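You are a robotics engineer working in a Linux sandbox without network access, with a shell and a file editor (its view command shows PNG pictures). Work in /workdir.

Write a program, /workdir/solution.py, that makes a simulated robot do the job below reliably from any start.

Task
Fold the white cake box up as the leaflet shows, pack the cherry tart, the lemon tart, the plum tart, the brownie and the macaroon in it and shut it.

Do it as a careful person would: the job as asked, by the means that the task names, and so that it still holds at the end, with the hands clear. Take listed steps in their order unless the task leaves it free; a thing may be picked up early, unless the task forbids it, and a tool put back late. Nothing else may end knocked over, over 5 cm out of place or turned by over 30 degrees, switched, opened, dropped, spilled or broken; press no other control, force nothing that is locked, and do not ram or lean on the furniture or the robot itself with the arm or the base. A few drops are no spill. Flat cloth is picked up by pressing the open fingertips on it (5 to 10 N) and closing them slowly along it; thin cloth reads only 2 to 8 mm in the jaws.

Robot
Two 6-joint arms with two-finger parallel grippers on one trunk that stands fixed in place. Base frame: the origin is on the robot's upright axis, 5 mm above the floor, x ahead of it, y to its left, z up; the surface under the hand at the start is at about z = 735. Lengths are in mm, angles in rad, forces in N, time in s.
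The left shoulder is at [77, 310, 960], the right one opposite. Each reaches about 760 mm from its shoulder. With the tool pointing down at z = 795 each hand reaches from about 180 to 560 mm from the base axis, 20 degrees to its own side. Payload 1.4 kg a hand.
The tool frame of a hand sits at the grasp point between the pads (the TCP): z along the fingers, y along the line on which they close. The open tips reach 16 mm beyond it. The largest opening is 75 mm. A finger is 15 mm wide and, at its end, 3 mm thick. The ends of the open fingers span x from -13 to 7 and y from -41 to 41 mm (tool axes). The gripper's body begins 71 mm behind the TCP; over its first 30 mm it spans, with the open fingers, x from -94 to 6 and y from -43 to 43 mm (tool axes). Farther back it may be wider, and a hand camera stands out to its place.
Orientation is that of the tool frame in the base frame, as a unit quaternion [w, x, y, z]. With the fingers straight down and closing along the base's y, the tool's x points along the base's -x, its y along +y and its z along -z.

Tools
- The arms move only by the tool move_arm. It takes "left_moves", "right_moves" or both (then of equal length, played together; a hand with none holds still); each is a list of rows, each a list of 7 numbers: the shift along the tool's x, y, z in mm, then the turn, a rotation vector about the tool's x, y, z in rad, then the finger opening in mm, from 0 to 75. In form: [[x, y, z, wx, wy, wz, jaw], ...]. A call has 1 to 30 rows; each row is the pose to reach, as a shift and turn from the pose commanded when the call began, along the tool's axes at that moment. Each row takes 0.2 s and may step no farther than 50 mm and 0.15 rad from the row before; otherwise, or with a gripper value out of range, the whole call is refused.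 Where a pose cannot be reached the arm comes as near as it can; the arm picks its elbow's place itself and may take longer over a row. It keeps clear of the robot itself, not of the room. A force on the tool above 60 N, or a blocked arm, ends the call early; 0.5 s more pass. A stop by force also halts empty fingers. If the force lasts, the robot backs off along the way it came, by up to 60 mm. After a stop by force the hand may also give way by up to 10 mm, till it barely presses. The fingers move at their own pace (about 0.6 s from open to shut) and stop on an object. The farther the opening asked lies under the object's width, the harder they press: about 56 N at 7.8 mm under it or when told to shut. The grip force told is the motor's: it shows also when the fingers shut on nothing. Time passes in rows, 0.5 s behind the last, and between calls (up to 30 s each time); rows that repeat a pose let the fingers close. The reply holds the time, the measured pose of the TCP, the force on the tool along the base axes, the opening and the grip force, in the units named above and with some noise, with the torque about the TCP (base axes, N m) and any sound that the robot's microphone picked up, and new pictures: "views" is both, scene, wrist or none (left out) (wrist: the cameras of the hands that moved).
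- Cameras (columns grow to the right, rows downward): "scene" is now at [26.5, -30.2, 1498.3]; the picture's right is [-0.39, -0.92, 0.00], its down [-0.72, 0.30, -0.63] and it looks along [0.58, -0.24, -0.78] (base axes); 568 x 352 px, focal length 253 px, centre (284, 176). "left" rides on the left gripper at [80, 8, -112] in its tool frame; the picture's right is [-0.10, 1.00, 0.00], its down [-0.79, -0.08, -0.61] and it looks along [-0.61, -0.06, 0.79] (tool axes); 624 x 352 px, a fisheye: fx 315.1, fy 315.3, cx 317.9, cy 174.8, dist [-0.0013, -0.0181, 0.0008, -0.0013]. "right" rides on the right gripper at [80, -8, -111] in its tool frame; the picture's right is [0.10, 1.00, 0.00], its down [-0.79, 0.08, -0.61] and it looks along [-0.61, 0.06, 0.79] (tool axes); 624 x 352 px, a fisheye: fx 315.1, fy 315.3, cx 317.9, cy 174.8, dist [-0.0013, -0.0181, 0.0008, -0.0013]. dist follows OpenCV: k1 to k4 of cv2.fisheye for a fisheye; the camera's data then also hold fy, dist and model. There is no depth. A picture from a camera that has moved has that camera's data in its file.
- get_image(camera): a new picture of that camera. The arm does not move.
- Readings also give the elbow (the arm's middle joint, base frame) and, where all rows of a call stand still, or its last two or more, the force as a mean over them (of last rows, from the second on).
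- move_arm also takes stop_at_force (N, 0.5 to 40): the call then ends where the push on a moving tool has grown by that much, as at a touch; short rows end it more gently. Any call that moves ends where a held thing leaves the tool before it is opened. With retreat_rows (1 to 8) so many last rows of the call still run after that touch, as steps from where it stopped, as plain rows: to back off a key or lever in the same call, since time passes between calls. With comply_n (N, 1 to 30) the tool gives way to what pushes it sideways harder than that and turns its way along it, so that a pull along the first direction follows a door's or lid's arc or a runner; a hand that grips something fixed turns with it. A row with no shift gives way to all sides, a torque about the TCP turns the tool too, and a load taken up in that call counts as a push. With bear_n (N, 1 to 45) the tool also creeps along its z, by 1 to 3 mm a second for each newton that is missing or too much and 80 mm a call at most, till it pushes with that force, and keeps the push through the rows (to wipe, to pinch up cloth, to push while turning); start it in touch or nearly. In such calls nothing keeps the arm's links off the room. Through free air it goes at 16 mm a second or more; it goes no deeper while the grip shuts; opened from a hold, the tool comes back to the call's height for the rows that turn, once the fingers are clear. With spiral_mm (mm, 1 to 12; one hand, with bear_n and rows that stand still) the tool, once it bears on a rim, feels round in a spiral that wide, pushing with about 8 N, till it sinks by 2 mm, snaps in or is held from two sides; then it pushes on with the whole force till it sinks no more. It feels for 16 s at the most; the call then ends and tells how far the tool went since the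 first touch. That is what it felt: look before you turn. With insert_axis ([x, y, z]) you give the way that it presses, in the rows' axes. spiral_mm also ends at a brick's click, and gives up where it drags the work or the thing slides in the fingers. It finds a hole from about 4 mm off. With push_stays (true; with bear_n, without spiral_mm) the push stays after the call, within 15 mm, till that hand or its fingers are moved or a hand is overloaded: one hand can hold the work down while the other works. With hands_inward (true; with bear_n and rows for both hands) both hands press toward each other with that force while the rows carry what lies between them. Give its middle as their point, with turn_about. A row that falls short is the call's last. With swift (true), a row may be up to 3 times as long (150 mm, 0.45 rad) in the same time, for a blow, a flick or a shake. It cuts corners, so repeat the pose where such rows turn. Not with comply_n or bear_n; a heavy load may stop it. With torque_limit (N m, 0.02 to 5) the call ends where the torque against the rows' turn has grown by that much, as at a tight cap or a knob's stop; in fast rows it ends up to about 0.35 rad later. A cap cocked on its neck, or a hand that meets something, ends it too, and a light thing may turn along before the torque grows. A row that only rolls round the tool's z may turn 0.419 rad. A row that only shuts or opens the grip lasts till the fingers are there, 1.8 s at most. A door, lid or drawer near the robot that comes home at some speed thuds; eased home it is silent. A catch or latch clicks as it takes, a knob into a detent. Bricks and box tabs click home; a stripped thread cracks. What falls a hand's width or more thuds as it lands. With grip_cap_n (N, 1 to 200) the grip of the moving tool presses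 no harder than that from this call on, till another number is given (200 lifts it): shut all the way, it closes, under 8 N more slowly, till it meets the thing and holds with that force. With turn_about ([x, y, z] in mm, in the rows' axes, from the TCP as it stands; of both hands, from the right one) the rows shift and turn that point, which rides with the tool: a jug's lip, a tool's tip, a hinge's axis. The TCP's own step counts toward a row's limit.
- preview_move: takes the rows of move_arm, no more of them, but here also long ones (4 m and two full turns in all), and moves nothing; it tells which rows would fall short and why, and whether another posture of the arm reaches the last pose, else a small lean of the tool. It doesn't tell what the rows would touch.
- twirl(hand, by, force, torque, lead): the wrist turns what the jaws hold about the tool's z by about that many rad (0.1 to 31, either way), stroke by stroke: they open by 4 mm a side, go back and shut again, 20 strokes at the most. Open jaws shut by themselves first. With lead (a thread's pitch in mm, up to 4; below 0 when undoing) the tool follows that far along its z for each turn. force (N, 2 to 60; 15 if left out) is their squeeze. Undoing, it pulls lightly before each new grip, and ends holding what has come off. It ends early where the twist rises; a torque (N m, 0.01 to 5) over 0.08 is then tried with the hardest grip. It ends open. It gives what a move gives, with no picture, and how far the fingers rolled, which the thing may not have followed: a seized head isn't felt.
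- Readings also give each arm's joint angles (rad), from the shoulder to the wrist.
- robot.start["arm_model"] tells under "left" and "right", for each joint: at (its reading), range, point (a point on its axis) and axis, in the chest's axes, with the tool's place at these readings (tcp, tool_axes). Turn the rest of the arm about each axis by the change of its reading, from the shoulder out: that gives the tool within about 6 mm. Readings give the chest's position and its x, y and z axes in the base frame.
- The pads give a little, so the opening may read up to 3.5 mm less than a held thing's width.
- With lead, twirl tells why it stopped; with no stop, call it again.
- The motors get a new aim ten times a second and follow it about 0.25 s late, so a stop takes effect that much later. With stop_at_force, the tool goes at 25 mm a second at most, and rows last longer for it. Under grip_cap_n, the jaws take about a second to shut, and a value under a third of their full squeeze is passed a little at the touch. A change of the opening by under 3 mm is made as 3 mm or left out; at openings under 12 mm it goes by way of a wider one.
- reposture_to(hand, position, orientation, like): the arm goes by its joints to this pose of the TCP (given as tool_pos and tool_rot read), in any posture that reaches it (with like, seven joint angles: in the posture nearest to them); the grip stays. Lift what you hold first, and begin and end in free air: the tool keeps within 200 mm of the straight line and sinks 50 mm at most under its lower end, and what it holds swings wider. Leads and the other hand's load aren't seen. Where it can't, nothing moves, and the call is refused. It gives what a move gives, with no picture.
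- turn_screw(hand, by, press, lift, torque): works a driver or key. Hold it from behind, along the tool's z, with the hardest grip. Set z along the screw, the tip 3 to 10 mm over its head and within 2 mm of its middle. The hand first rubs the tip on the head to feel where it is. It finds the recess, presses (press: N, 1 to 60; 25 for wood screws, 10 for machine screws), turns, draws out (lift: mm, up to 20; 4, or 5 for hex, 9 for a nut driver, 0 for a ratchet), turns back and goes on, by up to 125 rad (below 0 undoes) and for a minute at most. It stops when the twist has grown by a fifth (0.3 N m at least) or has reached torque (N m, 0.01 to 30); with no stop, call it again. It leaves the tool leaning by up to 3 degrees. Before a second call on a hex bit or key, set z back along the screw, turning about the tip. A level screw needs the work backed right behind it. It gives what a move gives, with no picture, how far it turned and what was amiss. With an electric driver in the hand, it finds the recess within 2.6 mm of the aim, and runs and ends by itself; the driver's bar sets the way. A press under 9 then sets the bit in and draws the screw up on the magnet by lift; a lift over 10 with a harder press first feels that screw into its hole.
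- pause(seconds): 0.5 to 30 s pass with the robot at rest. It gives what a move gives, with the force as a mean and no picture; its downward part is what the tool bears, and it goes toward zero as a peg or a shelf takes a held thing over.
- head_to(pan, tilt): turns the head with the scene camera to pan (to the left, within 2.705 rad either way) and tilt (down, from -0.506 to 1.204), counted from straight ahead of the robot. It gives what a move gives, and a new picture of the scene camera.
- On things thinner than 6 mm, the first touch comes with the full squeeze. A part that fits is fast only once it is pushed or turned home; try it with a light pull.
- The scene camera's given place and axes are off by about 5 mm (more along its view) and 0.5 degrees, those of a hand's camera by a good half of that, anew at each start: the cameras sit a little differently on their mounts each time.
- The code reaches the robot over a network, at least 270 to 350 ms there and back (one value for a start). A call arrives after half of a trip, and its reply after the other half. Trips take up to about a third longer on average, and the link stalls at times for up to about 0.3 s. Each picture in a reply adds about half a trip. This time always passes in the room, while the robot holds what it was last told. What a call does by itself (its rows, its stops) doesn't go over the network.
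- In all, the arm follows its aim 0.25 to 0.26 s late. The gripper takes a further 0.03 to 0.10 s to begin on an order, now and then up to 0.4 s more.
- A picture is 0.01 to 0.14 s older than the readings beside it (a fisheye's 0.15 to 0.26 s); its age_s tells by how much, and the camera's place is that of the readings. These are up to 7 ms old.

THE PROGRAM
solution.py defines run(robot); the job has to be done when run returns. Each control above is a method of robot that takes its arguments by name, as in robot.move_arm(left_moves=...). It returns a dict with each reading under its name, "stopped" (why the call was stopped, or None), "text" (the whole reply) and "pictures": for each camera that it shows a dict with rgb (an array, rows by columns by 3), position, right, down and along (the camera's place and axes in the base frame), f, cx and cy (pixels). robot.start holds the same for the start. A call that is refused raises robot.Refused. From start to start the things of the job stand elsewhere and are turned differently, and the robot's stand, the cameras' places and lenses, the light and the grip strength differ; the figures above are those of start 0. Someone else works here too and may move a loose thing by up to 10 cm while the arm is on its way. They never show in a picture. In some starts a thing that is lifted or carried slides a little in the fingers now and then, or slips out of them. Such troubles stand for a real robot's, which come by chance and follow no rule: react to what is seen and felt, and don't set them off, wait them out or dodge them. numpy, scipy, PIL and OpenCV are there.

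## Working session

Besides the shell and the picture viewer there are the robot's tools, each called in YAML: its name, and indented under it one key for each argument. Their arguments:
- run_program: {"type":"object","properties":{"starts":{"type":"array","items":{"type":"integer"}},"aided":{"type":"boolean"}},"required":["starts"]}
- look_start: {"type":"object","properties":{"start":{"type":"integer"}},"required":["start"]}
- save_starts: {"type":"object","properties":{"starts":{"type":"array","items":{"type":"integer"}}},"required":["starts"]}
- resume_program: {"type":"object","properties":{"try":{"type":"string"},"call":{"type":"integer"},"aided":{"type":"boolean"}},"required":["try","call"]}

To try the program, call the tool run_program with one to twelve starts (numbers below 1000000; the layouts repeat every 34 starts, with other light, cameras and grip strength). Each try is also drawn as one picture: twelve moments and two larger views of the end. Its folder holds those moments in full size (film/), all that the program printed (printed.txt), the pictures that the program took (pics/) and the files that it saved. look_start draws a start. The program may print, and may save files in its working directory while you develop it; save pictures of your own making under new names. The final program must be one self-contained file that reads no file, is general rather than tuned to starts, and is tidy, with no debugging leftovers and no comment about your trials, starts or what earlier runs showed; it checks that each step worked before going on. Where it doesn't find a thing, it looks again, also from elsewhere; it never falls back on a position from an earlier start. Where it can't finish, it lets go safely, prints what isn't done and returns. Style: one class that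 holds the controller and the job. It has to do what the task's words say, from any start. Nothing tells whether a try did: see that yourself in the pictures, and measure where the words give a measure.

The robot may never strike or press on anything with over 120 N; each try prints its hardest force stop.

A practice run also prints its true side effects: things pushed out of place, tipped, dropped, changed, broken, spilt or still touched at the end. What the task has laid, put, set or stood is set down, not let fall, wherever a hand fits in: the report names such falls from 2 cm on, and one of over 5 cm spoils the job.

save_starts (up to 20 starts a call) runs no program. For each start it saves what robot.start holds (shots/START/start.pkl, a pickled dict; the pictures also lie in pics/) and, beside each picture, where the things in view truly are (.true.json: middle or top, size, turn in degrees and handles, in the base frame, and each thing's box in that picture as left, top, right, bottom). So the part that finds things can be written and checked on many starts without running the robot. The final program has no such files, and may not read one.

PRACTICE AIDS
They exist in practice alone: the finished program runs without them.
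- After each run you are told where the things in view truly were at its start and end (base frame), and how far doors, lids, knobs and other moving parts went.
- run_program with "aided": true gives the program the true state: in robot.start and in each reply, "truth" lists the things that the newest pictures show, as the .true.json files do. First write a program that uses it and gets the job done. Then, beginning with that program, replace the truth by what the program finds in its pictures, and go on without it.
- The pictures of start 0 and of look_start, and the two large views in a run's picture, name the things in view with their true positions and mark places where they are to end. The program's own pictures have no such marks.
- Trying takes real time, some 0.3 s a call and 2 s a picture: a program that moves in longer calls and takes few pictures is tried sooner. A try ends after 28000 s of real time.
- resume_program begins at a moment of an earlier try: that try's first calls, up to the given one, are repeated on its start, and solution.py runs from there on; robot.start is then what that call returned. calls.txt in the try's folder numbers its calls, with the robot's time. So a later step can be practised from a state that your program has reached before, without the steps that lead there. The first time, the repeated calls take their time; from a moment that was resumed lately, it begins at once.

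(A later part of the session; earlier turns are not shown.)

View /tmp/a.png

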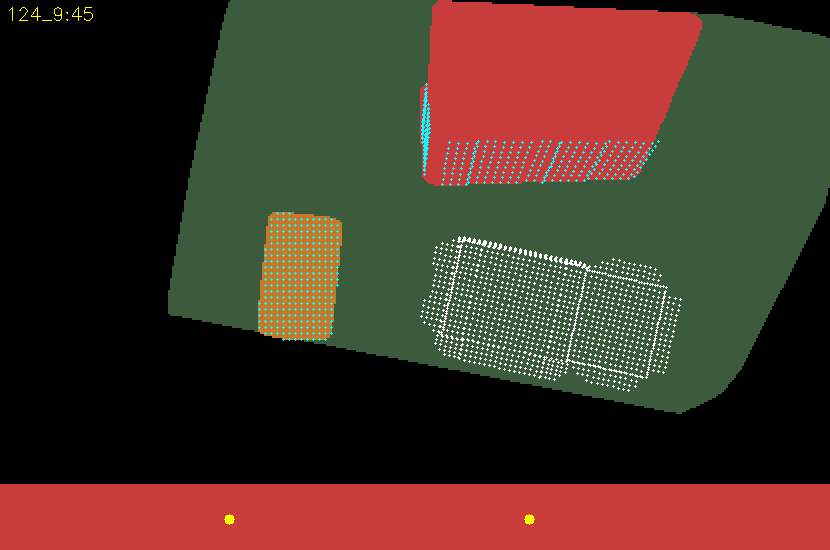

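```bash
cd /workdir; python3 - <<'E'
p='/workdir/dev/p5_plan.py'; t=open(p).read()
t=t.replace('''        """The jaws upright round a wall of the box, if that lay at the place."""
        name, stance = grip
''','''        """The jaws round a wall of the box, if that lay at the place."""
        name, stance, tilt = grip
''').replace('''(-3.4 if name == 'front' else 1, height), 0, jaw)''','''polar(height, 90 - tilt) + [-3.4 if name == 'front' else 1, 0], tilt, jaw)''')
a=t.index('        """The wall and stance by which'); b=t.index("    def slide(self")
t=t[:a]+'''        """The wall, stance and tilt by which the box gets farthest along a path, and that part of the path."""
        points, best = self.obstacles(box=False), (1, None)
        own = self.box_points()
        at_first = np.vstack([points, own[own[:, 2] > self.x[2] + 75], self.contents()])
        walls = [name for name in ('sideR', 'sideL', 'front') if self.angle(name) > 70]
        tilts = (0,) if 'front' in walls else (0, 20)
        for tilt, stance, name in product(tilts, self.stances(('right', 'left'), (0, 35, -35), (0, 15, 28)), walls):
            at = partial(self.pinching, (name, stance, tilt))
            if self.room(stance.hand, [at(path[0], z, 44) for z in (18, 70)], at_first) > 3:
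                count = 0
                while count < len(path) and self.room(stance.hand, [at(path[count], z) for z in (18, 70)], points) > 3:
                    count += 1
                best = max(best, (count, (name, stance, tilt)), key=lambda item: item[0])
                if count == len(path):
                    break
        return best[1], path[:best[0]]

'''+t[b:]
t=t.replace('''        self.calibrate(hand)
        self.hover(hand, lambda: ways(option)[0])''','''        self.calibrate(hand)
        self.park(OTHER[hand])
        self.hover(hand, lambda: ways(option)[0])''')
open(p,'w').write(t)
E
cat dev/fk.sh; cat dev/fake.py | head -60; cat dev/p3_survey.py
```

```text
#!/bin/bash
# compact fake runs, two at a time
cd /workdir; export OMP_NUM_THREADS=1 OPENBLAS_NUM_THREADS=1
printf '%s\n' "$@" | xargs -P2 -I{} sh -c 'python3 dev/fake.py {} > /tmp/fk_{}.txt 2>&1'
for n in "$@"; do echo "== $n: $(grep -E 'SLIDE|EXC|FAIL|END|Error|DRAG' /tmp/fk_$n.txt | sed 's/  */ /g' | tr '\n' ';' | cut -c1-${W:-420})"; done
"""kinematic stand-in for the robot, to catch slips in the code before a real try"""
import sys,pickle,copy; sys.path.insert(0,'/workdir'); sys.path.insert(0,'/workdir/dev')
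import numpy as np, json, os
import solution as S
import glob
def scene_reply(n):
    f=f'/workdir/shots/{n%34}/parked.pkl'
    if not os.path.exists(f):
        for g in sorted(glob.glob('/workdir/runs/0[5-9]*/log.pkl')+glob.glob('/workdir/runs/[1-9]*/log.pkl')):
            if int(g.split('start')[1].split('/')[0])%34==n%34:
                r=[r for k,r,e in pickle.load(open(g,'rb')) if k=='head_to']
                if r: pickle.dump(r[0],open(f,'wb')); break
    return pickle.load(open(f,'rb'))
class FDev(S.Dev):
    def calibrate(s,h): pass
class Fake:
    Dev=FDev
    def head_to(s,**k): return {**s.rep(),'pictures':scene_reply(s.n)['pictures']}
    get_image=head_to
    class Refused(Exception): pass
    fake=True
    def __init__(s,n):
        s.n=n; n%=34; s.cap={}
        s.start=pickle.load(open(f'/workdir/shots/{n}/start.pkl','rb'))
        s.start['truth']=[t for c in('scene','left','right') for t in json.load(open(f'/workdir/shots/{n}/pics/000_{c}.true.json'))['things']]
        s.r={k:v for k,v in s.start.items() if k!='pictures'}; s.k=S.CakeBoxPacker(s); s.T={h:s.k.forward(h,s.k.aim[h])[0] for h in S.HANDS}; s.a=dict(s.k.aim); s.r['t']=0.
        if hasattr(S,'STATE'):
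            import base64,zlib; st=pickle.loads(zlib.decompress(base64.b64decode(S.STATE))); s.r=dict(st['reading'],text='',stopped=None); s.T={h:s.k.forward(h,st['aim'][h])[0] for h in S.HANDS}; s.a=dict(st['aim'])
    def rep(s): return {**s.r,'pictures':{}}
    def move_arm(s,views=None,**kw):
        for h in S.HANDS:
            rows=kw.get(h+'_moves')
            if not rows: continue
            s.cap[h]=kw.get('grip_cap_n',s.cap.get(h))
            assert len(rows)<=30; prev=np.eye(4); n=len(rows)
            for r in rows:
                M=S.pose(S.rotation(r[3:6]),r[:3]); g=S.gap(prev,M); prev=M
                assert np.linalg.norm(g[:3])<=50 and np.linalg.norm(g[3:])<=.15,g
                assert 0<=r[6]<=75
                S.SPAN+=[[-.06],[.06]]; q=s.k.solve(h,s.T[h]@M); S.SPAN-=[[-.06],[.06]]
                assert q is not None; s.a[h]=np.clip(s.a[h],q-S.JOINT_LAG,q+S.JOINT_LAG)
            s.T[h]=s.T[h]@M; s.r[h+'_joint angles']=np.insert(s.a[h],2,0).tolist(); s.r[h+'_tool_pos']=s.k.forward(h,s.a[h])[0][:3,3].tolist(); s.r[h+'_gripper_width']=max(r[6],40*(s.cap.get(h)==2.5))
        s.r['t']+=n*.2+.9
        return s.rep()
    def __getattr__(s,n): return lambda **k: s.rep()
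if __name__=='__main__':
    os.chdir('/tmp')
    for a in sys.argv[1:]:
        f=Fake(int(a)); s=S.run(f); print('== start',a); print('\n'.join(l for l in s.lines if not any(w in l for w in os.environ.get('HIDE','  bend').split(','))))

    def calibrate(self, hand):
        """Learns a hand's true pose from two looks at the box, before that hand first works."""
        if hand in self.calibrated:
            return
        found, brightest = False, self.robot.start['pictures'][hand]['rgb']
        spot = min(apply(self.box(), [[0, -110, 0], [0, 0, 0]]), key=lambda point: np.linalg.norm(point - PARKED[hand].pose[:3, 3]))
        looks = [(205, (0, 40, -40, 80, -80)), (260, (70, -70, 40, -40, 0)), (190, (-30, 30, 0)), (200, (30, 60, -60, 0))]
        for count, (distance, rolls) in enumerate(looks):
            if found and count > 1:
                break
            vantage = self.vantage(hand, spot, distance, rolls)
            self.park(OTHER[hand])
            reply = self.travel(hand, vantage, 75., hold=2, views='both')
            brightest = np.maximum(brightest, reply['pictures'][hand]['rgb'])
            found = found or self.find_fingertips(hand, {**reply['pictures'][hand], 'rgb': brightest})
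            self.see(reply)
            self.learn_white(self.views({hand: reply['pictures'][hand]})[0])
        self.calibrated.add(hand)

    # ------------------------------------------------------------------ the table and what is on it

    def from_above(self, view, places, height):
        """A picture's colours at places on a level plane, and which of the places it shows."""
        name, picture, _, mask = view
        local = apply(inverse(self.camera(name, picture)), np.dstack([places, np.full(places.shape[:2], height)]))
        pixels = project(picture, local)
        shown = np.all((pixels > 1) & (pixels < np.array(mask.shape[::-1]) - 2), -1) & (unit(local)[..., 2] > .5)
        return sample(picture['rgb'].astype(np.float32), pixels), shown & (sample(mask, pixels) == 0)

    def likely_states(self, view, yaws, reach=np.inf, skip=()):
        """For each yaw the state within reach in which the box's outline best matches the scene's edges, the best first."""
        possible = (self.table > 20) & (np.linalg.norm(GRID - self.x[:2], axis=2) < reach)
        rgb, shown = self.from_above(view, GRID, self.x[2] + CARD)
        slope = -np.dstack(np.gradient(self.whiteness({'rgb': rgb}))) * shown[..., None]
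        slope = cv2.GaussianBlur(slope / np.maximum(np.linalg.norm(slope, axis=2, keepdims=True), .05), (0, 0), 1.)
        found = []
        for yaw in yaws:
            x = self.x.copy()
            x[5] = yaw
            eye, level = apply(inverse(self.box(x)), view[1]['position']), self.box(x)[:2, :3].T
            index, points, normals, _ = self.visible_rims(eye, x)
            normals[np.isin(index, skip)] /= 3
            points = eye + (points - eye) * (eye[2] - CARD) / (eye[2] - points[:, 2:])
            kernel = np.zeros((201, 201, 2), np.float32)
            np.add.at(kernel, tuple(np.clip(np.round(points @ level / CELL + 100), 0, 200).astype(int).T), normals @ level)
            match = sum(cv2.filter2D(slope[..., i], -1, kernel[..., i], borderType=cv2.BORDER_CONSTANT) for i in (0, 1))
            x[:2] = GRID[possible][match[possible].argmax()]
            found.append((match[possible].max() / len(points), x))
        return [x for _, x in sorted(found, key=lambda item: -item[0])]

    def map_table(self, view):
        """Finds the table's top, the pastry board and whatever else stands on the table."""
        rgb, shown = self.from_above(view, GRID, self.x[2])
        blank = np.zeros(shown.shape, bool)
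        blank[tuple(np.clip(cells(self.box_points())[:, ::-1].round(), 0, np.array(blank.shape) - 1).astype(int).T)] = True
        blank = grown(blank, 3)
        tint = np.log(cv2.GaussianBlur(rgb, (0, 0), .8) + 6)
        red, green, blue = np.moveaxis(tint - np.median(tint[blank & shown], 0), 2, 0)
        greenness = green - .7 * red - .3 * blue
        greenness /= np.percentile(greenness[grown(blank, 8) & ~blank & shown], 65)
        bare = opened((greenness > .5) & shown, 2)
        bare &= largest_patch(grown(bare, 2) | blank)
        top = convex(bare)
        board = convex(largest_patch(opened((red - green > .15) & top, 2)))
        if not board.any():
            raise Trouble('the pastry board is not to be seen')
        doubtful = shown & ~blank & ~grown(board, 3) & (GRID[..., 0] < self.x[0])
        top &= beyond_edge(top * np.where(doubtful, np.clip(greenness - .65, -.25, .25), .05))
        standing = opened(top & shown & ~bare & ~blank & ~grown(board, 3), 6)
        self.board, self.table, self.free = board, depth(top), depth(~board & ~standing & (GRID[..., 0] > 130))
        foot = GRID[standing & grown(~standing, 1) & (GRID[..., 0] < 850)][::4]
        leaning_back = [[*place + .35 * z * unit(place), self.x[2] + z] for place in foot for z in range(10, 280, 30)]
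        self.scenery = {'standing': np.reshape(leaning_back, (-1, 3)),
                        'board': np.insert(GRID[::3, ::3][board[::3, ::3]], 2, self.x[2] + 36, 1)}

    def survey(self):
        """Parks the arms, finds the flat blank and maps the table, turning the head if need be."""
        self.move(speed=250, **{hand: [Way(self.forward(hand, q)[0], 75.) for q in np.linspace(
            self.joints(hand), self.solve(hand, PARKED[hand].pose), 12)] for hand in HANDS})
        for pan in (-.15, -.5, .25, -.15):
            self.park(*HANDS)
            views = self.views(self.call('head_to', pan=pan, tilt=1.)['pictures'])
            self.loosen(100, 45)
            x, P, tally = self.fit(views, self.likely_states(views[0], np.radians(np.arange(0, 360, 3)))[0], (12, 9, 6, 6))
            if self.sound(tally):
                self.x, self.P = x, P
                with suppress(Trouble):
                    return self.take_stock(views[0])
        raise Trouble('the flat box and the pastries are not to be seen')

    def take_stock(self, view):
        """Maps the table and finds the pastries; the map is made anew once a hand has seen how high the table is."""
        self.map_table(view)
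        self.calibrate('right')
        self.map_table(view)
        self.learn_white(view)
        self.find_pastries(view)
        with suppress(Trouble):
            self.calibrate('left')
```

```bash
cd /workdir; dev/mk.sh; time W=420 dev/fk.sh 9 1 16 33
```

```text
== 9:  4 DRAG [ 488.2 -239. 11.1] -> [ 463.2 -239. 11.1]; 23 SLIDE [ 463.2 -239. 11.1] -> [ 505. -150. 161.]; 79 SLIDE [ 505. -150. 161.] -> [ 430. -250. 169.];145 SLIDE [ 430. -250. 169.] -> [ 460. -175. 177.];213 SLIDE [ 460. -175. 177.] -> [ 490. -100. 201.];230 SLIDE [ 490. -100. 201.] -> [ 460. -100. 169.];292 END t 990 cpu 29;
== 1:  4 DRAG [ 502.6 -192. 198.1] -> [ 449.2 -156.5 198.1]; 24 SLIDE [ 449.2 -156.5 198.1] -> [ 415. -175. 193.];218 SLIDE [ 415. -175. 193.] -> [415. -75. 185.];279 END t 943 cpu 40;
== 16:  4 DRAG [501.4 -21.4 182. ] -> [484. 48.3 182. ]; 25 SLIDE [484. 48.3 182. ] -> [460. 0. 161.]; 77 SLIDE [460. 0. 161.] -> [475. -50. 201.];144 SLIDE [475. -50. 201.] -> [535. -75. 169.];171 SLIDE [535. -75. 169.] -> [ 460. -100. 177.];219 SLIDE [ 460. -100. 177.] -> [460. -25. 209.];234 SLIDE [460. -25. 209.] -> [445. -50. 185.];294 END t 1005 cpu 52;
== 33:  1 EXC FileNotFoundError(2, 'No such file or directory') ['work:2032', 'survey:2123', 'survey:996', 'call:2067', 'call:384', 'head_to:18', 'scene_reply:13']; 1 END t 3 cpu 1;
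real	1m25.234s
user	2m0.981s
sys	0m0.710s
```

run_program:
  starts: [9,1,33,23,31,19,34,36,38,39,40,41]
  aided: true

```text
start 9: the program ran to its end; ended at 1351 s after 316 calls; force stops 1, the hardest at 92 N; side effects: none; picture: runs/128_start9/film.png
truly, at the start (base frame, mm): white cake box middle [487.0, -250.0, 750.0], turned 11.0 degrees; cherry tart middle [608.0, 114.0, 771.0], turned -7.0 degrees; white cake box inside top [487.0, -248.0, 752.0], turned 11.0 degrees; lemon tart middle [529.0, 125.0, 771.0], turned 30.0 degrees; plum tart middle [450.0, 135.0, 771.0], turned 67.0 degrees; brownie middle [582.0, 193.0, 773.0], turned 1.0 degrees; macaroon middle [493.0, 204.0, 773.0], turned -7.0 degrees; white cake box left back ear middle [352.0, -168.0, 750.0], turned to 0.0 degrees (shut 90.0, open 0.0); white cake box left lid wing middle [341.0, -62.0, 750.0], turned to 0.0 degrees (shut 90.0, open 0.0); white cake box left side middle [372.0, -272.0, 750.0], turned to -0.0 degrees (shut 90.0, open 0.0); white cake box back wall middle [467.0, -145.0, 750.0], turned to -0.0 degrees (shut 90.0, open 0.0); white cake box lid middle [447.0, -44.0, 750.0], turned to 0.0 degrees (shut 90.0, open 0.0); white cake box lid flap middle [428.0, 51.0, 750.0], turned to 0.1 degrees (shut 90.0, open 0.0); white cake box left front ear middle [393.0, -379.0, 750.0], turned to -0.0 degrees (shut 90.0, open 0.0); white cake box right lid wing middle [552.0, -21.0, 750.0], turned to 0.0 degrees (shut 90.0, open 0.0); white cake box right back ear middle [581.0, -123.0, 750.0], turned to 0.0 degrees (shut 90.0, open 0.0)
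truly, at the end (base frame, mm): white cake box middle [475.0, -86.0, 750.0], turned 175.0 degrees; white cake box inside top [475.0, -88.0, 752.0], turned 175.0 degrees; white cake box right back ear middle [395.0, -164.0, 771.0], turned to 89.5 degrees (shut 90.0, open 0.0)
truly, parts that move: white cake box left back ear turns from 90 (shut) to 0 (open) degrees: 0 at the start, -12.6 to 172 on the way, 93.2 at the end; white cake box left lid wing turns from 90 (shut) to 0 (open) degrees: 0 at the start, 0 to 166.8 on the way, 91.6 at the end; white cake box left side turns from 90 (shut) to 0 (open) degrees: -0 at the start, -0 to 140.3 on the way, 89.3 at the end; white cake box back wall turns from 90 (shut) to 0 (open) degrees: -0 at the start, -0.3 to 90.7 on the way, 89.5 at the end; white cake box lid turns from 90 (shut) to 0 (open) degrees: 0 at the start, -0.9 to 92.8 on the way, 92.8 at the end; white cake box lid flap turns from 90 (shut) to 0 (open) degrees: 0.1 at the start, 0 to 117.6 on the way, 87.3 at the end; white cake box left front ear turns from 90 (shut) to 0 (open) degrees: -0 at the start, -12.7 to 149.4 on the way, 89.5 at the end; white cake box right lid wing turns from 90 (shut) to 0 (open) degrees: 0 at the start, 0 to 166.5 on the way, 89.6 at the end
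The box is folded, packed and shut.

start 1: the program ran to its end; ended at 1289 s after 301 calls; force stops 0; side effects: none; picture: runs/128_start1/film.png
truly, at the start (base frame, mm): white cake box middle [507.0, -183.0, 744.0], turned -161.0 degrees; cherry tart middle [500.0, 230.0, 765.0], turned 52.0 degrees; white cake box inside top [508.0, -185.0, 745.0], turned -161.0 degrees; lemon tart middle [450.0, 168.0, 765.0], turned 89.0 degrees; plum tart middle [400.0, 106.0, 765.0], turned 126.0 degrees; brownie middle [420.0, 249.0, 766.0], turned 60.0 degrees; macaroon middle [363.0, 179.0, 767.0], turned 52.0 degrees; cooling board middle [421.0, 191.0, 748.0], turned 142.0 degrees; white cake box right front ear middle [361.0, -117.0, 744.0], turned to 0.0 degrees (shut 90.0, open 0.0); white cake box inner wall middle [458.0, -37.0, 744.0], turned to 0.0 degrees (shut 90.0, open 0.0); white cake box right side middle [396.0, -220.0, 744.0], turned to 0.0 degrees (shut 90.0, open 0.0); white cake box wall top middle [465.0, -59.0, 744.0], turned to -0.0 degrees (shut 90.0, open 0.0); white cake box front wall middle [473.0, -82.0, 744.0], turned to -0.0 degrees (shut 90.0, open 0.0); white cake box right back ear middle [430.0, -321.0, 744.0], turned to 0.0 degrees (shut 90.0, open 0.0); white cake box left front ear middle [583.0, -43.0, 744.0], turned to 0.0 degrees (shut 90.0, open 0.0); white cake box back wall middle [541.0, -285.0, 744.0], turned to -0.0 degrees (shut 90.0, open 0.0)
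truly, at the end (base frame, mm): white cake box middle [423.0, -79.0, 744.0], turned -176.0 degrees; white cake box inside top [423.0, -81.0, 745.0], turned -176.0 degrees; white cake box right back ear middle [355.0, -167.0, 764.0], turned to 89.5 degrees (shut 90.0, open 0.0); cooling board middle [421.0, 191.0, 748.0], turned 142.0 degrees; white cake box back wall middle [429.0, -166.0, 764.0], turned to 89.1 degrees (shut 90.0, open 0.0)
truly, parts that move: white cake box right front ear turns from 90 (shut) to 0 (open) degrees: 0 at the start, -13.4 to 149.5 on the way, 89.5 at the end; white cake box inner wall turns from 90 (shut) to 0 (open) degrees: 0 at the start, -1.1 to 109.4 on the way, 88.3 at the end; white cake box right side turns from 90 (shut) to 0 (open) degrees: 0 at the start, 0 to 140.8 on the way, 89.4 at the end; white cake box wall top turns from 90 (shut) to 0 (open) degrees: -0 at the start, -0.2 to 119.5 on the way, 90.8 at the end; white cake box front wall turns from 90 (shut) to 0 (open) degrees: -0 at the start, -0.1 to 91.8 on the way, 89.3 at the end; white cake box right back ear turns from 90 (shut) to 0 (open) degrees: 0 at the start, -13.4 to 172 on the way, 89.5 at the end; white cake box left front ear turns from 90 (shut) to 0 (open) degrees: 0 at the start, -17.5 to 149.1 on the way, 89.5 at the end; white cake box back wall turns from 90 (shut) to 0 (open) degrees: -0 at the start, -0.5 to 90.7 on the way, 89.1 at the end
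The box is folded, packed and shut.

start 33: the program ran to its end; ended at 1025 s after 232 calls; force stops 0; side effects: none; picture: runs/128_start33/film.png
truly, at the start (base frame, mm): white cake box middle [479.0, -208.0, 740.0], turned 158.0 degrees; cherry tart middle [729.0, 100.0, 761.0], turned 14.0 degrees; white cake box inside top [479.0, -209.0, 742.0], turned 158.0 degrees; lemon tart middle [651.0, 82.0, 761.0], turned 51.0 degrees; plum tart middle [573.0, 64.0, 761.0], turned 88.0 degrees; brownie middle [677.0, 164.0, 763.0], turned 22.0 degrees; macaroon middle [589.0, 144.0, 763.0], turned 14.0 degrees; white cake box right side middle [371.0, -163.0, 740.0], turned to 0.0 degrees (shut 90.0, open 0.0); white cake box right front ear middle [413.0, -63.0, 740.0], turned to 0.0 degrees (shut 90.0, open 0.0); white cake box right back ear middle [331.0, -262.0, 740.0], turned to 0.0 degrees (shut 90.0, open 0.0); white cake box front wall middle [520.0, -109.0, 740.0], turned to -0.0 degrees (shut 90.0, open 0.0); white cake box wall top middle [529.0, -87.0, 740.0], turned to -0.0 degrees (shut 90.0, open 0.0); white cake box inner wall middle [538.0, -65.0, 740.0], turned to 0.0 degrees (shut 90.0, open 0.0); white cake box back wall middle [438.0, -307.0, 740.0], turned to -0.0 degrees (shut 90.0, open 0.0); white cake box right lid wing middle [299.0, -363.0, 740.0], turned to 0.0 degrees (shut 90.0, open 0.0); white cake box lid middle [399.0, -401.0, 740.0], turned to 0.0 degrees (shut 90.0, open 0.0)
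truly, at the end (base frame, mm): white cake box middle [422.0, -106.0, 740.0], turned 176.0 degrees; cherry tart middle [729.0, 100.0, 761.0], turned 14.0 degrees; white cake box inside top [422.0, -107.0, 742.0], turned 176.0 degrees; lemon tart middle [651.0, 82.0, 761.0], turned 51.0 degrees; plum tart middle [573.0, 64.0, 761.0], turned 88.0 degrees; brownie middle [677.0, 164.0, 763.0], turned 22.0 degrees; macaroon middle [589.0, 144.0, 763.0], turned 14.0 degrees; white cake box lid flap middle [403.0, -365.0, 862.0], turned to 61.9 degrees (shut 90.0, open 0.0); white cake box right lid wing middle [317.0, -284.0, 819.0], turned to 90.4 degrees (shut 90.0, open 0.0); white cake box lid middle [408.0, -296.0, 804.0], turned to -1.6 degrees (shut 90.0, open 0.0); white cake box left lid wing middle [500.0, -297.0, 819.0], turned to 90.2 degrees (shut 90.0, open 0.0); white cake box right back ear middle [343.0, -184.0, 761.0], turned to 88.5 degrees (shut 90.0, open 0.0); white cake box back wall middle [414.0, -209.0, 751.0], turned to 32.6 degrees (shut 90.0, open 0.0)
truly, parts that move: white cake box right side turns from 90 (shut) to 0 (open) degrees: 0 at the start, 0 to 146.7 on the way, 89.6 at the end; white cake box right front ear turns from 90 (shut) to 0 (open) degrees: 0 at the start, -23.8 to 142.7 on the way, 89.5 at the end; white cake box right back ear turns from 90 (shut) to 0 (open) degrees: 0 at the start, -24 to 172 on the way, 88.5 at the end; white cake box front wall turns from 90 (shut) to 0 (open) degrees: -0 at the start, -0.1 to 89.8 on the way, 89.3 at the end; white cake box wall top turns from 90 (shut) to 0 (open) degrees: -0 at the start, -0.1 to 122 on the way, 91.1 at the end; white cake box inner wall turns from 90 (shut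) to 0 (open) degrees: 0 at the start, -1.2 to 109.1 on the way, 87.9 at the end; white cake box back wall turns from 90 (shut) to 0 (open) degrees: -0 at the start, -0.1 to 84.8 on the way, 32.6 at the end; white cake box right lid wing turns from 90 (shut) to 0 (open) degrees: 0 at the start, 0 to 162.2 on the way, 90.4 at the end
Not done: pack the cherry tart, pack the lemon tart, pack the plum tart, pack the brownie, pack the macaroon, shut the lid.

start 23: the program ran to its end; ended at 1286 s after 309 calls; force stops 1, the hardest at 60 N; side effects: none; picture: runs/128_start23/film.png
truly, at the start (base frame, mm): white cake box middle [480.0, -284.0, 743.0], turned 166.0 degrees; cherry tart middle [494.0, 191.0, 764.0], turned 84.0 degrees; white cake box inside top [480.0, -286.0, 744.0], turned 166.0 degrees; lemon tart middle [485.0, 111.0, 764.0], turned 121.0 degrees; plum tart middle [476.0, 32.0, 764.0], turned 158.0 degrees; brownie middle [416.0, 164.0, 765.0], turned 92.0 degrees; macaroon middle [406.0, 74.0, 766.0], turned 84.0 degrees; white cake box right front ear middle [394.0, -149.0, 743.0], turned to 0.0 degrees (shut 90.0, open 0.0); white cake box right side middle [367.0, -255.0, 743.0], turned to 0.0 degrees (shut 90.0, open 0.0); white cake box wall top middle [513.0, -157.0, 743.0], turned to -0.0 degrees (shut 90.0, open 0.0); white cake box inner wall middle [519.0, -134.0, 743.0], turned to 0.0 degrees (shut 90.0, open 0.0); white cake box front wall middle [507.0, -180.0, 743.0], turned to -0.0 degrees (shut 90.0, open 0.0); cooling board middle [448.0, 115.0, 747.0], turned 174.0 degrees; white cake box right back ear middle [340.0, -358.0, 743.0], turned to 0.0 degrees (shut 90.0, open 0.0); white cake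 box back wall middle [453.0, -388.0, 743.0], turned to -0.0 degrees (shut 90.0, open 0.0); white cake box left front ear middle [621.0, -208.0, 743.0], turned to 0.0 degrees (shut 90.0, open 0.0)
truly, at the end (base frame, mm): white cake box middle [420.0, -140.0, 743.0], turned 176.0 degrees; white cake box inside top [420.0, -142.0, 744.0], turned 176.0 degrees; white cake box right back ear middle [341.0, -219.0, 763.0], turned to 89.4 degrees (shut 90.0, open 0.0); white cake box back wall middle [414.0, -227.0, 763.0], turned to 88.6 degrees (shut 90.0, open 0.0); white cake box right lid wing middle [327.0, -138.0, 765.0], turned to 87.4 degrees (shut 90.0, open 0.0); white cake box right side middle [323.0, -134.0, 763.0], turned to 89.4 degrees (shut 90.0, open 0.0); white cake box lid middle [419.0, -146.0, 780.0], turned to 93.7 degrees (shut 90.0, open 0.0)
truly, parts that move: white cake box right front ear turns from 90 (shut) to 0 (open) degrees: 0 at the start, -16.5 to 149.4 on the way, 89.5 at the end; white cake box right side turns from 90 (shut) to 0 (open) degrees: 0 at the start, 0 to 142.1 on the way, 89.4 at the end; white cake box wall top turns from 90 (shut) to 0 (open) degrees: -0 at the start, -0.1 to 125.2 on the way, 87.6 at the end; white cake box inner wall turns from 90 (shut) to 0 (open) degrees: 0 at the start, -1.2 to 118.6 on the way, 91.4 at the end; white cake box front wall turns from 90 (shut) to 0 (open) degrees: -0 at the start, -0.1 to 91.6 on the way, 89.3 at the end; white cake box right back ear turns from 90 (shut) to 0 (open) degrees: 0 at the start, -16.4 to 170.8 on the way, 89.4 at the end; white cake box back wall turns from 90 (shut) to 0 (open) degrees: -0 at the start, -0.4 to 90.8 on the way, 88.6 at the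 end; white cake box left front ear turns from 90 (shut) to 0 (open) degrees: 0 at the start, -14.5 to 150.3 on the way, 89.5 at the end
The box is folded, packed and shut.

start 31: the program ran to its end; ended at 1322 s after 330 calls; force stops 0; side effects: none; picture: runs/128_start31/film.png
truly, at the start (base frame, mm): white cake box middle [410.0, -6.0, 733.0], turned -164.0 degrees; cherry tart middle [317.0, 404.0, 754.0], turned 107.0 degrees; white cake box inside top [411.0, -7.0, 734.0], turned -164.0 degrees; lemon tart middle [339.0, 327.0, 754.0], turned 144.0 degrees; plum tart middle [361.0, 250.0, 754.0], turned -179.0 degrees; brownie middle [255.0, 349.0, 755.0], turned 115.0 degrees; macaroon middle [280.0, 262.0, 756.0], turned 107.0 degrees; white cake box right front ear middle [268.0, 67.0, 733.0], turned to 0.0 degrees (shut 90.0, open 0.0); white cake box right side middle [297.0, -38.0, 733.0], turned to 0.0 degrees (shut 90.0, open 0.0); white cake box front wall middle [381.0, 97.0, 733.0], turned to -0.0 degrees (shut 90.0, open 0.0); white cake box wall top middle [374.0, 120.0, 733.0], turned to -0.0 degrees (shut 90.0, open 0.0); white cake box inner wall middle [368.0, 143.0, 733.0], turned to 0.0 degrees (shut 90.0, open 0.0); white cake box right back ear middle [327.0, -140.0, 733.0], turned to 0.0 degrees (shut 90.0, open 0.0); cooling board middle [304.0, 316.0, 737.0], turned -163.0 degrees; white cake box back wall middle [440.0, -109.0, 733.0], turned to -0.0 degrees (shut 90.0, open 0.0); white cake box left front ear middle [493.0, 131.0, 733.0], turned to 0.0 degrees (shut 90.0, open 0.0)
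truly, at the end (base frame, mm): white cake box middle [405.0, -65.0, 733.0], turned -178.0 degrees; white cake box inside top [405.0, -67.0, 734.0], turned -178.0 degrees; cooling board middle [304.0, 316.0, 737.0], turned -163.0 degrees; white cake box right back ear middle [335.0, -151.0, 753.0], turned to 89.3 degrees (shut 90.0, open 0.0)
truly, parts that move: white cake box right front ear turns from 90 (shut) to 0 (open) degrees: 0 at the start, -24.5 to 145.8 on the way, 89.5 at the end; white cake box right side turns from 90 (shut) to 0 (open) degrees: 0 at the start, 0 to 145.1 on the way, 89.7 at the end; white cake box front wall turns from 90 (shut) to 0 (open) degrees: -0 at the start, -0.1 to 90.9 on the way, 89.3 at the end; white cake box wall top turns from 90 (shut) to 0 (open) degrees: -0 at the start, -0 to 120 on the way, 90.9 at the end; white cake box inner wall turns from 90 (shut) to 0 (open) degrees: 0 at the start, -1 to 109.4 on the way, 88.3 at the end; white cake box right back ear turns from 90 (shut) to 0 (open) degrees: 0 at the start, -24.4 to 169.3 on the way, 89.3 at the end; white cake box back wall turns from 90 (shut) to 0 (open) degrees: -0 at the start, -0.1 to 90.8 on the way, 87.1 at the end; white cake box left front ear turns from 90 (shut) to 0 (open) degrees: 0 at the start, -11.5 to 145.6 on the way, 89.5 at the end
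The box is folded, packed and shut.

start 19: the program ran to its end; ended at 1475 s after 337 calls; force stops 0; side effects: macaroon broken; cake board was pushed out of place; picture: runs/128_start19/film.png
truly, at the start (base frame, mm): white cake box middle [480.0, -255.0, 745.0], turned 159.0 degrees; cherry tart middle [415.0, 105.0, 767.0], turned -130.0 degrees; white cake box inside top [479.0, -257.0, 747.0], turned 159.0 degrees; lemon tart middle [467.0, 166.0, 767.0], turned -93.0 degrees; plum tart middle [520.0, 226.0, 767.0], turned -56.0 degrees; brownie middle [495.0, 84.0, 768.0], turned -122.0 degrees; macaroon middle [554.0, 152.0, 768.0], turned -130.0 degrees; white cake box right front ear middle [410.0, -111.0, 745.0], turned to 0.0 degrees (shut 90.0, open 0.0); white cake box right side middle [371.0, -213.0, 745.0], turned to 0.0 degrees (shut 90.0, open 0.0); cooling board middle [496.0, 142.0, 750.0], turned -40.0 degrees; white cake box right back ear middle [332.0, -312.0, 745.0], turned to 0.0 degrees (shut 90.0, open 0.0); white cake box front wall middle [519.0, -155.0, 745.0], turned to -0.0 degrees (shut 90.0, open 0.0); white cake box wall top middle [528.0, -133.0, 745.0], turned to -0.0 degrees (shut 90.0, open 0.0); white cake box inner wall middle [536.0, -111.0, 745.0], turned to 0.0 degrees (shut 90.0, open 0.0); white cake box back wall middle [441.0, -355.0, 745.0], turned to -0.0 degrees (shut 90.0, open 0.0); white cake box right lid wing middle [303.0, -414.0, 745.0], turned to 0.0 degrees (shut 90.0, open 0.0)
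truly, at the end (base frame, mm): white cake box middle [411.0, 51.0, 745.0], turned 167.0 degrees; cherry tart middle [460.0, -2.0, 758.0], turned -163.0 degrees; white cake box inside top [411.0, 50.0, 747.0], turned 167.0 degrees; lemon tart middle [460.0, 48.0, 758.0], turned -167.0 degrees; plum tart middle [355.0, 18.0, 758.0], turned -79.0 degrees; brownie middle [356.0, 69.0, 759.0], turned -135.0 degrees; macaroon middle [394.0, -2.0, 759.0], turned 170.0 degrees; white cake box right front ear middle [362.0, 149.0, 766.0], turned to 89.5 degrees (shut 90.0, open 0.0); cooling board middle [505.0, 265.0, 750.0], turned -51.0 degrees
truly, parts that move: white cake box right front ear turns from 90 (shut) to 0 (open) degrees: 0 at the start, -16.3 to 147.8 on the way, 89.5 at the end; white cake box right side turns from 90 (shut) to 0 (open) degrees: 0 at the start, 0 to 141.9 on the way, 89.5 at the end; white cake box right back ear turns from 90 (shut) to 0 (open) degrees: 0 at the start, -16.3 to 172 on the way, 88 at the end; white cake box front wall turns from 90 (shut) to 0 (open) degrees: -0 at the start, -0.8 to 90.9 on the way, 89.3 at the end; white cake box wall top turns from 90 (shut) to 0 (open) degrees: -0 at the start, -0 to 119.9 on the way, 90.9 at the end; white cake box inner wall turns from 90 (shut) to 0 (open) degrees: 0 at the start, -1.1 to 108.4 on the way, 88.1 at the end; white cake box back wall turns from 90 (shut) to 0 (open) degrees: -0 at the start, -0.3 to 90.8 on the way, 53.7 at the end; white cake box right lid wing turns from 90 (shut) to 0 (open) degrees: 0 at the start, 0 to 164.1 on the way, 88.9 at the end
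Not done: shut the lid.

start 34: the program ran to its end; ended at 1119 s after 242 calls; force stops 0; side effects: none; picture: runs/128_start34/film.png
truly, at the start (base frame, mm): white cake box middle [455.0, -252.0, 736.0], turned 179.0 degrees; cherry tart middle [754.0, 150.0, 758.0], turned 83.0 degrees; white cake box inside top [455.0, -254.0, 738.0], turned 179.0 degrees; lemon tart middle [743.0, 71.0, 758.0], turned 120.0 degrees; plum tart middle [731.0, -8.0, 758.0], turned 157.0 degrees; brownie middle [675.0, 125.0, 759.0], turned 91.0 degrees; macaroon middle [663.0, 36.0, 759.0], turned 83.0 degrees; white cake box right side middle [338.0, -250.0, 736.0], turned to 0.0 degrees (shut 90.0, open 0.0); white cake box right front ear middle [340.0, -141.0, 736.0], turned to 0.0 degrees (shut 90.0, open 0.0); white cake box front wall middle [457.0, -145.0, 736.0], turned to -0.0 degrees (shut 90.0, open 0.0); white cake box wall top middle [458.0, -121.0, 736.0], turned to -0.0 degrees (shut 90.0, open 0.0); white cake box inner wall middle [458.0, -98.0, 736.0], turned to 0.0 degrees (shut 90.0, open 0.0); white cake box right back ear middle [336.0, -356.0, 736.0], turned to 0.0 degrees (shut 90.0, open 0.0); white cake box back wall middle [453.0, -359.0, 736.0], turned to -0.0 degrees (shut 90.0, open 0.0); white cake box left side middle [572.0, -255.0, 736.0], turned to 0.0 degrees (shut 90.0, open 0.0); white cake box left front ear middle [574.0, -146.0, 736.0], turned to 0.0 degrees (shut 90.0, open 0.0)
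truly, at the end (base frame, mm): white cake box middle [470.0, -138.0, 736.0], turned -176.0 degrees; cherry tart middle [754.0, 150.0, 758.0], turned 83.0 degrees; white cake box inside top [470.0, -139.0, 738.0], turned -176.0 degrees; lemon tart middle [743.0, 71.0, 758.0], turned 120.0 degrees; plum tart middle [731.0, -8.0, 758.0], turned 157.0 degrees; brownie middle [675.0, 125.0, 759.0], turned 91.0 degrees; macaroon middle [663.0, 36.0, 759.0], turned 83.0 degrees; white cake box right lid wing middle [391.0, -332.0, 811.0], turned to 89.8 degrees (shut 90.0, open 0.0); white cake box lid flap middle [488.0, -403.0, 851.0], turned to 58.0 degrees (shut 90.0, open 0.0); white cake box lid middle [483.0, -331.0, 796.0], turned to -1.3 degrees (shut 90.0, open 0.0); white cake box right back ear middle [403.0, -226.0, 757.0], turned to 88.7 degrees (shut 90.0, open 0.0); white cake box left lid wing middle [574.0, -320.0, 811.0], turned to 91.1 degrees (shut 90.0, open 0.0); white cake box back wall middle [477.0, -242.0, 747.0], turned to 29.9 degrees (shut 90.0, open 0.0); white cake box right side middle [374.0, -144.0, 757.0], turned to 89.3 degrees (shut 90.0, open 0.0)
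truly, parts that move: white cake box right side turns from 90 (shut) to 0 (open) degrees: 0 at the start, 0 to 143.4 on the way, 89.3 at the end; white cake box right front ear turns from 90 (shut) to 0 (open) degrees: 0 at the start, -14.8 to 145.7 on the way, 89.5 at the end; white cake box front wall turns from 90 (shut) to 0 (open) degrees: -0 at the start, -0.1 to 90.9 on the way, 89.3 at the end; white cake box wall top turns from 90 (shut) to 0 (open) degrees: -0 at the start, -0.1 to 122.9 on the way, 91.9 at the end; white cake box inner wall turns from 90 (shut) to 0 (open) degrees: 0 at the start, -1.1 to 108.5 on the way, 87.1 at the end; white cake box right back ear turns from 90 (shut) to 0 (open) degrees: 0 at the start, -15 to 172 on the way, 88.7 at the end; white cake box back wall turns from 90 (shut) to 0 (open) degrees: -0 at the start, -0.6 to 76.5 on the way, 29.9 at the end; white cake box left side turns from 90 (shut) to 0 (open) degrees: 0 at the start, 0 to 141.7 on the way, 89.2 at the end
Not done: pack the cherry tart, pack the lemon tart, pack the plum tart, pack the brownie, pack the macaroon, shut the lid.

start 36: the program ran to its end; ended at 1133 s after 269 calls; force stops 0; side effects: macaroon broken; picture: runs/128_start36/film.png
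truly, at the start (base frame, mm): white cake box middle [365.0, -83.0, 747.0], turned -158.0 degrees; cherry tart middle [521.0, 304.0, 768.0], turned 77.0 degrees; white cake box inside top [366.0, -84.0, 748.0], turned -158.0 degrees; lemon tart middle [503.0, 226.0, 768.0], turned 114.0 degrees; plum tart middle [484.0, 148.0, 768.0], turned 151.0 degrees; brownie middle [440.0, 286.0, 769.0], turned 85.0 degrees; macaroon middle [419.0, 199.0, 770.0], turned 77.0 degrees; white cake box right side middle [257.0, -127.0, 747.0], turned to 0.0 degrees (shut 90.0, open 0.0); white cake box right front ear middle [216.0, -26.0, 747.0], turned to 0.0 degrees (shut 90.0, open 0.0); white cake box front wall middle [325.0, 17.0, 747.0], turned to -0.0 degrees (shut 90.0, open 0.0); white cake box wall top middle [316.0, 39.0, 747.0], turned to -0.0 degrees (shut 90.0, open 0.0); white cake box inner wall middle [307.0, 60.0, 747.0], turned to 0.0 degrees (shut 90.0, open 0.0); white cake box right back ear middle [297.0, -225.0, 747.0], turned to 0.0 degrees (shut 90.0, open 0.0); white cake box back wall middle [406.0, -182.0, 747.0], turned to -0.0 degrees (shut 90.0, open 0.0); white cake box left side middle [474.0, -39.0, 747.0], turned to 0.0 degrees (shut 90.0, open 0.0); white cake box left front ear middle [433.0, 62.0, 747.0], turned to 0.0 degrees (shut 90.0, open 0.0)
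truly, at the end (base frame, mm): white cake box middle [424.0, -80.0, 747.0], turned -177.0 degrees; white cake box inside top [424.0, -81.0, 748.0], turned -177.0 degrees; white cake box right back ear middle [356.0, -167.0, 767.0], turned to 89.4 degrees (shut 90.0, open 0.0); cooling board middle [466.0, 234.0, 751.0], turned 167.0 degrees; white cake box back wall middle [429.0, -167.0, 768.0], turned to 88.0 degrees (shut 90.0, open 0.0)
truly, parts that move: white cake box right side turns from 90 (shut) to 0 (open) degrees: 0 at the start, 0 to 142.7 on the way, 89.4 at the end; white cake box right front ear turns from 90 (shut) to 0 (open) degrees: 0 at the start, -14.1 to 148.1 on the way, 89.5 at the end; white cake box front wall turns from 90 (shut) to 0 (open) degrees: -0 at the start, -0.1 to 91.4 on the way, 89.3 at the end; white cake box wall top turns from 90 (shut) to 0 (open) degrees: -0 at the start, -0 to 126.1 on the way, 91.1 at the end; white cake box inner wall turns from 90 (shut) to 0 (open) degrees: 0 at the start, -1.1 to 110.4 on the way, 88.2 at the end; white cake box right back ear turns from 90 (shut) to 0 (open) degrees: 0 at the start, -14.3 to 172 on the way, 89.4 at the end; white cake box back wall turns from 90 (shut) to 0 (open) degrees: -0 at the start, -0.5 to 90.8 on the way, 88 at the end; white cake box left side turns from 90 (shut) to 0 (open) degrees: 0 at the start, 0 to 142.1 on the way, 89.5 at the end
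The box is folded, packed and shut.

start 38: the program ran to its end; ended at 1139 s after 273 calls; force stops 0; side effects: none; picture: runs/128_start38/film.png
truly, at the start (base frame, mm): white cake box middle [488.0, -15.0, 742.0], turned 171.0 degrees; cherry tart middle [450.0, 364.0, 763.0], turned 177.0 degrees; white cake box inside top [488.0, -17.0, 743.0], turned 171.0 degrees; lemon tart middle [530.0, 359.0, 763.0], turned -146.0 degrees; plum tart middle [609.0, 355.0, 763.0], turned -109.0 degrees; brownie middle [481.0, 288.0, 764.0], turned -175.0 degrees; macaroon middle [571.0, 282.0, 765.0], turned 177.0 degrees; white cake box right side middle [372.0, 4.0, 742.0], turned to 0.0 degrees (shut 90.0, open 0.0); white cake box right back ear middle [355.0, -102.0, 742.0], turned to 0.0 degrees (shut 90.0, open 0.0); white cake box right front ear middle [390.0, 111.0, 742.0], turned to 0.0 degrees (shut 90.0, open 0.0); white cake box right lid wing middle [348.0, -207.0, 742.0], turned to 0.0 degrees (shut 90.0, open 0.0); white cake box back wall middle [471.0, -121.0, 742.0], turned to -0.0 degrees (shut 90.0, open 0.0); white cake box front wall middle [505.0, 91.0, 742.0], turned to -0.0 degrees (shut 90.0, open 0.0); white cake box lid middle [454.0, -222.0, 742.0], turned to 0.0 degrees (shut 90.0, open 0.0); white cake box wall top middle [509.0, 114.0, 742.0], turned to -0.0 degrees (shut 90.0, open 0.0); white cake box inner wall middle [513.0, 137.0, 742.0], turned to 0.0 degrees (shut 90.0, open 0.0)
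truly, at the end (base frame, mm): white cake box middle [427.0, -43.0, 742.0], turned -166.0 degrees; white cake box inside top [427.0, -44.0, 743.0], turned -166.0 degrees; cooling board middle [528.0, 322.0, 746.0], turned -93.0 degrees; white cake box right back ear middle [376.0, -142.0, 762.0], turned to 89.3 degrees (shut 90.0, open 0.0)
truly, parts that move: white cake box right side turns from 90 (shut) to 0 (open) degrees: 0 at the start, 0 to 144.6 on the way, 89.5 at the end; white cake box right back ear turns from 90 (shut) to 0 (open) degrees: 0 at the start, -17.8 to 172 on the way, 89.3 at the end; white cake box right front ear turns from 90 (shut) to 0 (open) degrees: 0 at the start, -17.8 to 147.9 on the way, 89.5 at the end; white cake box right lid wing turns from 90 (shut) to 0 (open) degrees: 0 at the start, 0 to 163.8 on the way, 89.6 at the end; white cake box back wall turns from 90 (shut) to 0 (open) degrees: -0 at the start, -0.1 to 90.7 on the way, 87.1 at the end; white cake box front wall turns from 90 (shut) to 0 (open) degrees: -0 at the start, -0.1 to 89.8 on the way, 89.3 at the end; white cake box lid turns from 90 (shut) to 0 (open) degrees: 0 at the start, -1.1 to 95.2 on the way, 95.2 at the end; white cake box wall top turns from 90 (shut) to 0 (open) degrees: -0 at the start, -0 to 124.3 on the way, 91 at the end
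The box is folded, packed and shut.

start 39: the program ran to its end; ended at 1235 s after 304 calls; force stops 0; side effects: none; picture: runs/128_start39/film.png
truly, at the start (base frame, mm): white cake box middle [427.0, -176.0, 751.0], turned -161.0 degrees; cherry tart middle [368.0, 200.0, 773.0], turned 180.0 degrees; white cake box inside top [427.0, -177.0, 753.0], turned -161.0 degrees; lemon tart middle [448.0, 199.0, 773.0], turned -143.0 degrees; plum tart middle [528.0, 198.0, 773.0], turned -106.0 degrees; brownie middle [403.0, 125.0, 774.0], turned -172.0 degrees; macaroon middle [493.0, 124.0, 774.0], turned 180.0 degrees; white cake box right front ear middle [281.0, -111.0, 751.0], turned to 0.0 degrees (shut 90.0, open 0.0); white cake box right side middle [316.0, -214.0, 751.0], turned to 0.0 degrees (shut 90.0, open 0.0); white cake box front wall middle [392.0, -74.0, 751.0], turned to -0.0 degrees (shut 90.0, open 0.0); white cake box wall top middle [384.0, -52.0, 751.0], turned to -0.0 degrees (shut 90.0, open 0.0); white cake box inner wall middle [376.0, -30.0, 751.0], turned to 0.0 degrees (shut 90.0, open 0.0); white cake box right back ear middle [351.0, -315.0, 751.0], turned to 0.0 degrees (shut 90.0, open 0.0); white cake box back wall middle [462.0, -277.0, 751.0], turned to -0.0 degrees (shut 90.0, open 0.0); white cake box left front ear middle [502.0, -35.0, 751.0], turned to 0.0 degrees (shut 90.0, open 0.0); white cake box left side middle [537.0, -138.0, 751.0], turned to 0.0 degrees (shut 90.0, open 0.0)
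truly, at the end (base frame, mm): white cake box middle [413.0, -81.0, 751.0], turned -176.0 degrees; white cake box inside top [413.0, -83.0, 753.0], turned -176.0 degrees; white cake box right back ear middle [346.0, -169.0, 772.0], turned to 89.3 degrees (shut 90.0, open 0.0); white cake box back wall middle [419.0, -169.0, 772.0], turned to 87.1 degrees (shut 90.0, open 0.0); cooling board middle [448.0, 162.0, 756.0], turned -90.0 degrees
truly, parts that move: white cake box right front ear turns from 90 (shut) to 0 (open) degrees: 0 at the start, -7.3 to 153.3 on the way, 89.5 at the end; white cake box right side turns from 90 (shut) to 0 (open) degrees: 0 at the start, 0 to 137.8 on the way, 89.7 at the end; white cake box front wall turns from 90 (shut) to 0 (open) degrees: -0 at the start, -0.1 to 90.5 on the way, 89.3 at the end; white cake box wall top turns from 90 (shut) to 0 (open) degrees: -0 at the start, -0.1 to 129.5 on the way, 91.2 at the end; white cake box inner wall turns from 90 (shut) to 0 (open) degrees: 0 at the start, -1.1 to 107.5 on the way, 88.1 at the end; white cake box right back ear turns from 90 (shut) to 0 (open) degrees: 0 at the start, -7.3 to 169.9 on the way, 89.3 at the end; white cake box back wall turns from 90 (shut) to 0 (open) degrees: -0 at the start, -1.5 to 90.7 on the way, 87.1 at the end; white cake box left front ear turns from 90 (shut) to 0 (open) degrees: 0 at the start, -16.2 to 146.8 on the way, 89.5 at the end
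The box is folded, packed and shut.

start 40: the program ran to its end; ended at 1657 s after 482 calls; force stops 0; side effects: none; picture: runs/128_start40/film.png
truly, at the start (base frame, mm): white cake box middle [469.0, -120.0, 745.0], turned -170.0 degrees; cherry tart middle [451.0, 229.0, 767.0], turned -153.0 degrees; white cake box inside top [469.0, -121.0, 747.0], turned -170.0 degrees; lemon tart middle [523.0, 265.0, 767.0], turned -116.0 degrees; plum tart middle [595.0, 300.0, 767.0], turned -79.0 degrees; brownie middle [516.0, 178.0, 768.0], turned -145.0 degrees; macaroon middle [597.0, 218.0, 768.0], turned -153.0 degrees; white cake box right front ear middle [335.0, -33.0, 745.0], turned to 0.0 degrees (shut 90.0, open 0.0); white cake box right side middle [354.0, -140.0, 745.0], turned to 0.0 degrees (shut 90.0, open 0.0); cooling board middle [540.0, 232.0, 750.0], turned -63.0 degrees; white cake box front wall middle [450.0, -14.0, 745.0], turned to -0.0 degrees (shut 90.0, open 0.0); white cake box wall top middle [446.0, 9.0, 745.0], turned to -0.0 degrees (shut 90.0, open 0.0); white cake box inner wall middle [442.0, 32.0, 745.0], turned to 0.0 degrees (shut 90.0, open 0.0); white cake box right back ear middle [373.0, -245.0, 745.0], turned to 0.0 degrees (shut 90.0, open 0.0); white cake box back wall middle [488.0, -225.0, 745.0], turned to -0.0 degrees (shut 90.0, open 0.0); white cake box left front ear middle [565.0, 8.0, 745.0], turned to 0.0 degrees (shut 90.0, open 0.0)
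truly, at the end (base frame, mm): white cake box middle [422.0, -108.0, 745.0], turned -176.0 degrees; white cake box inside top [423.0, -109.0, 747.0], turned -176.0 degrees; white cake box right back ear middle [355.0, -196.0, 766.0], turned to 89.3 degrees (shut 90.0, open 0.0); white cake box back wall middle [429.0, -195.0, 766.0], turned to 87.5 degrees (shut 90.0, open 0.0); white cake box right lid wing middle [331.0, -119.0, 767.0], turned to 88.4 degrees (shut 90.0, open 0.0); white cake box right side middle [326.0, -114.0, 766.0], turned to 89.5 degrees (shut 90.0, open 0.0)
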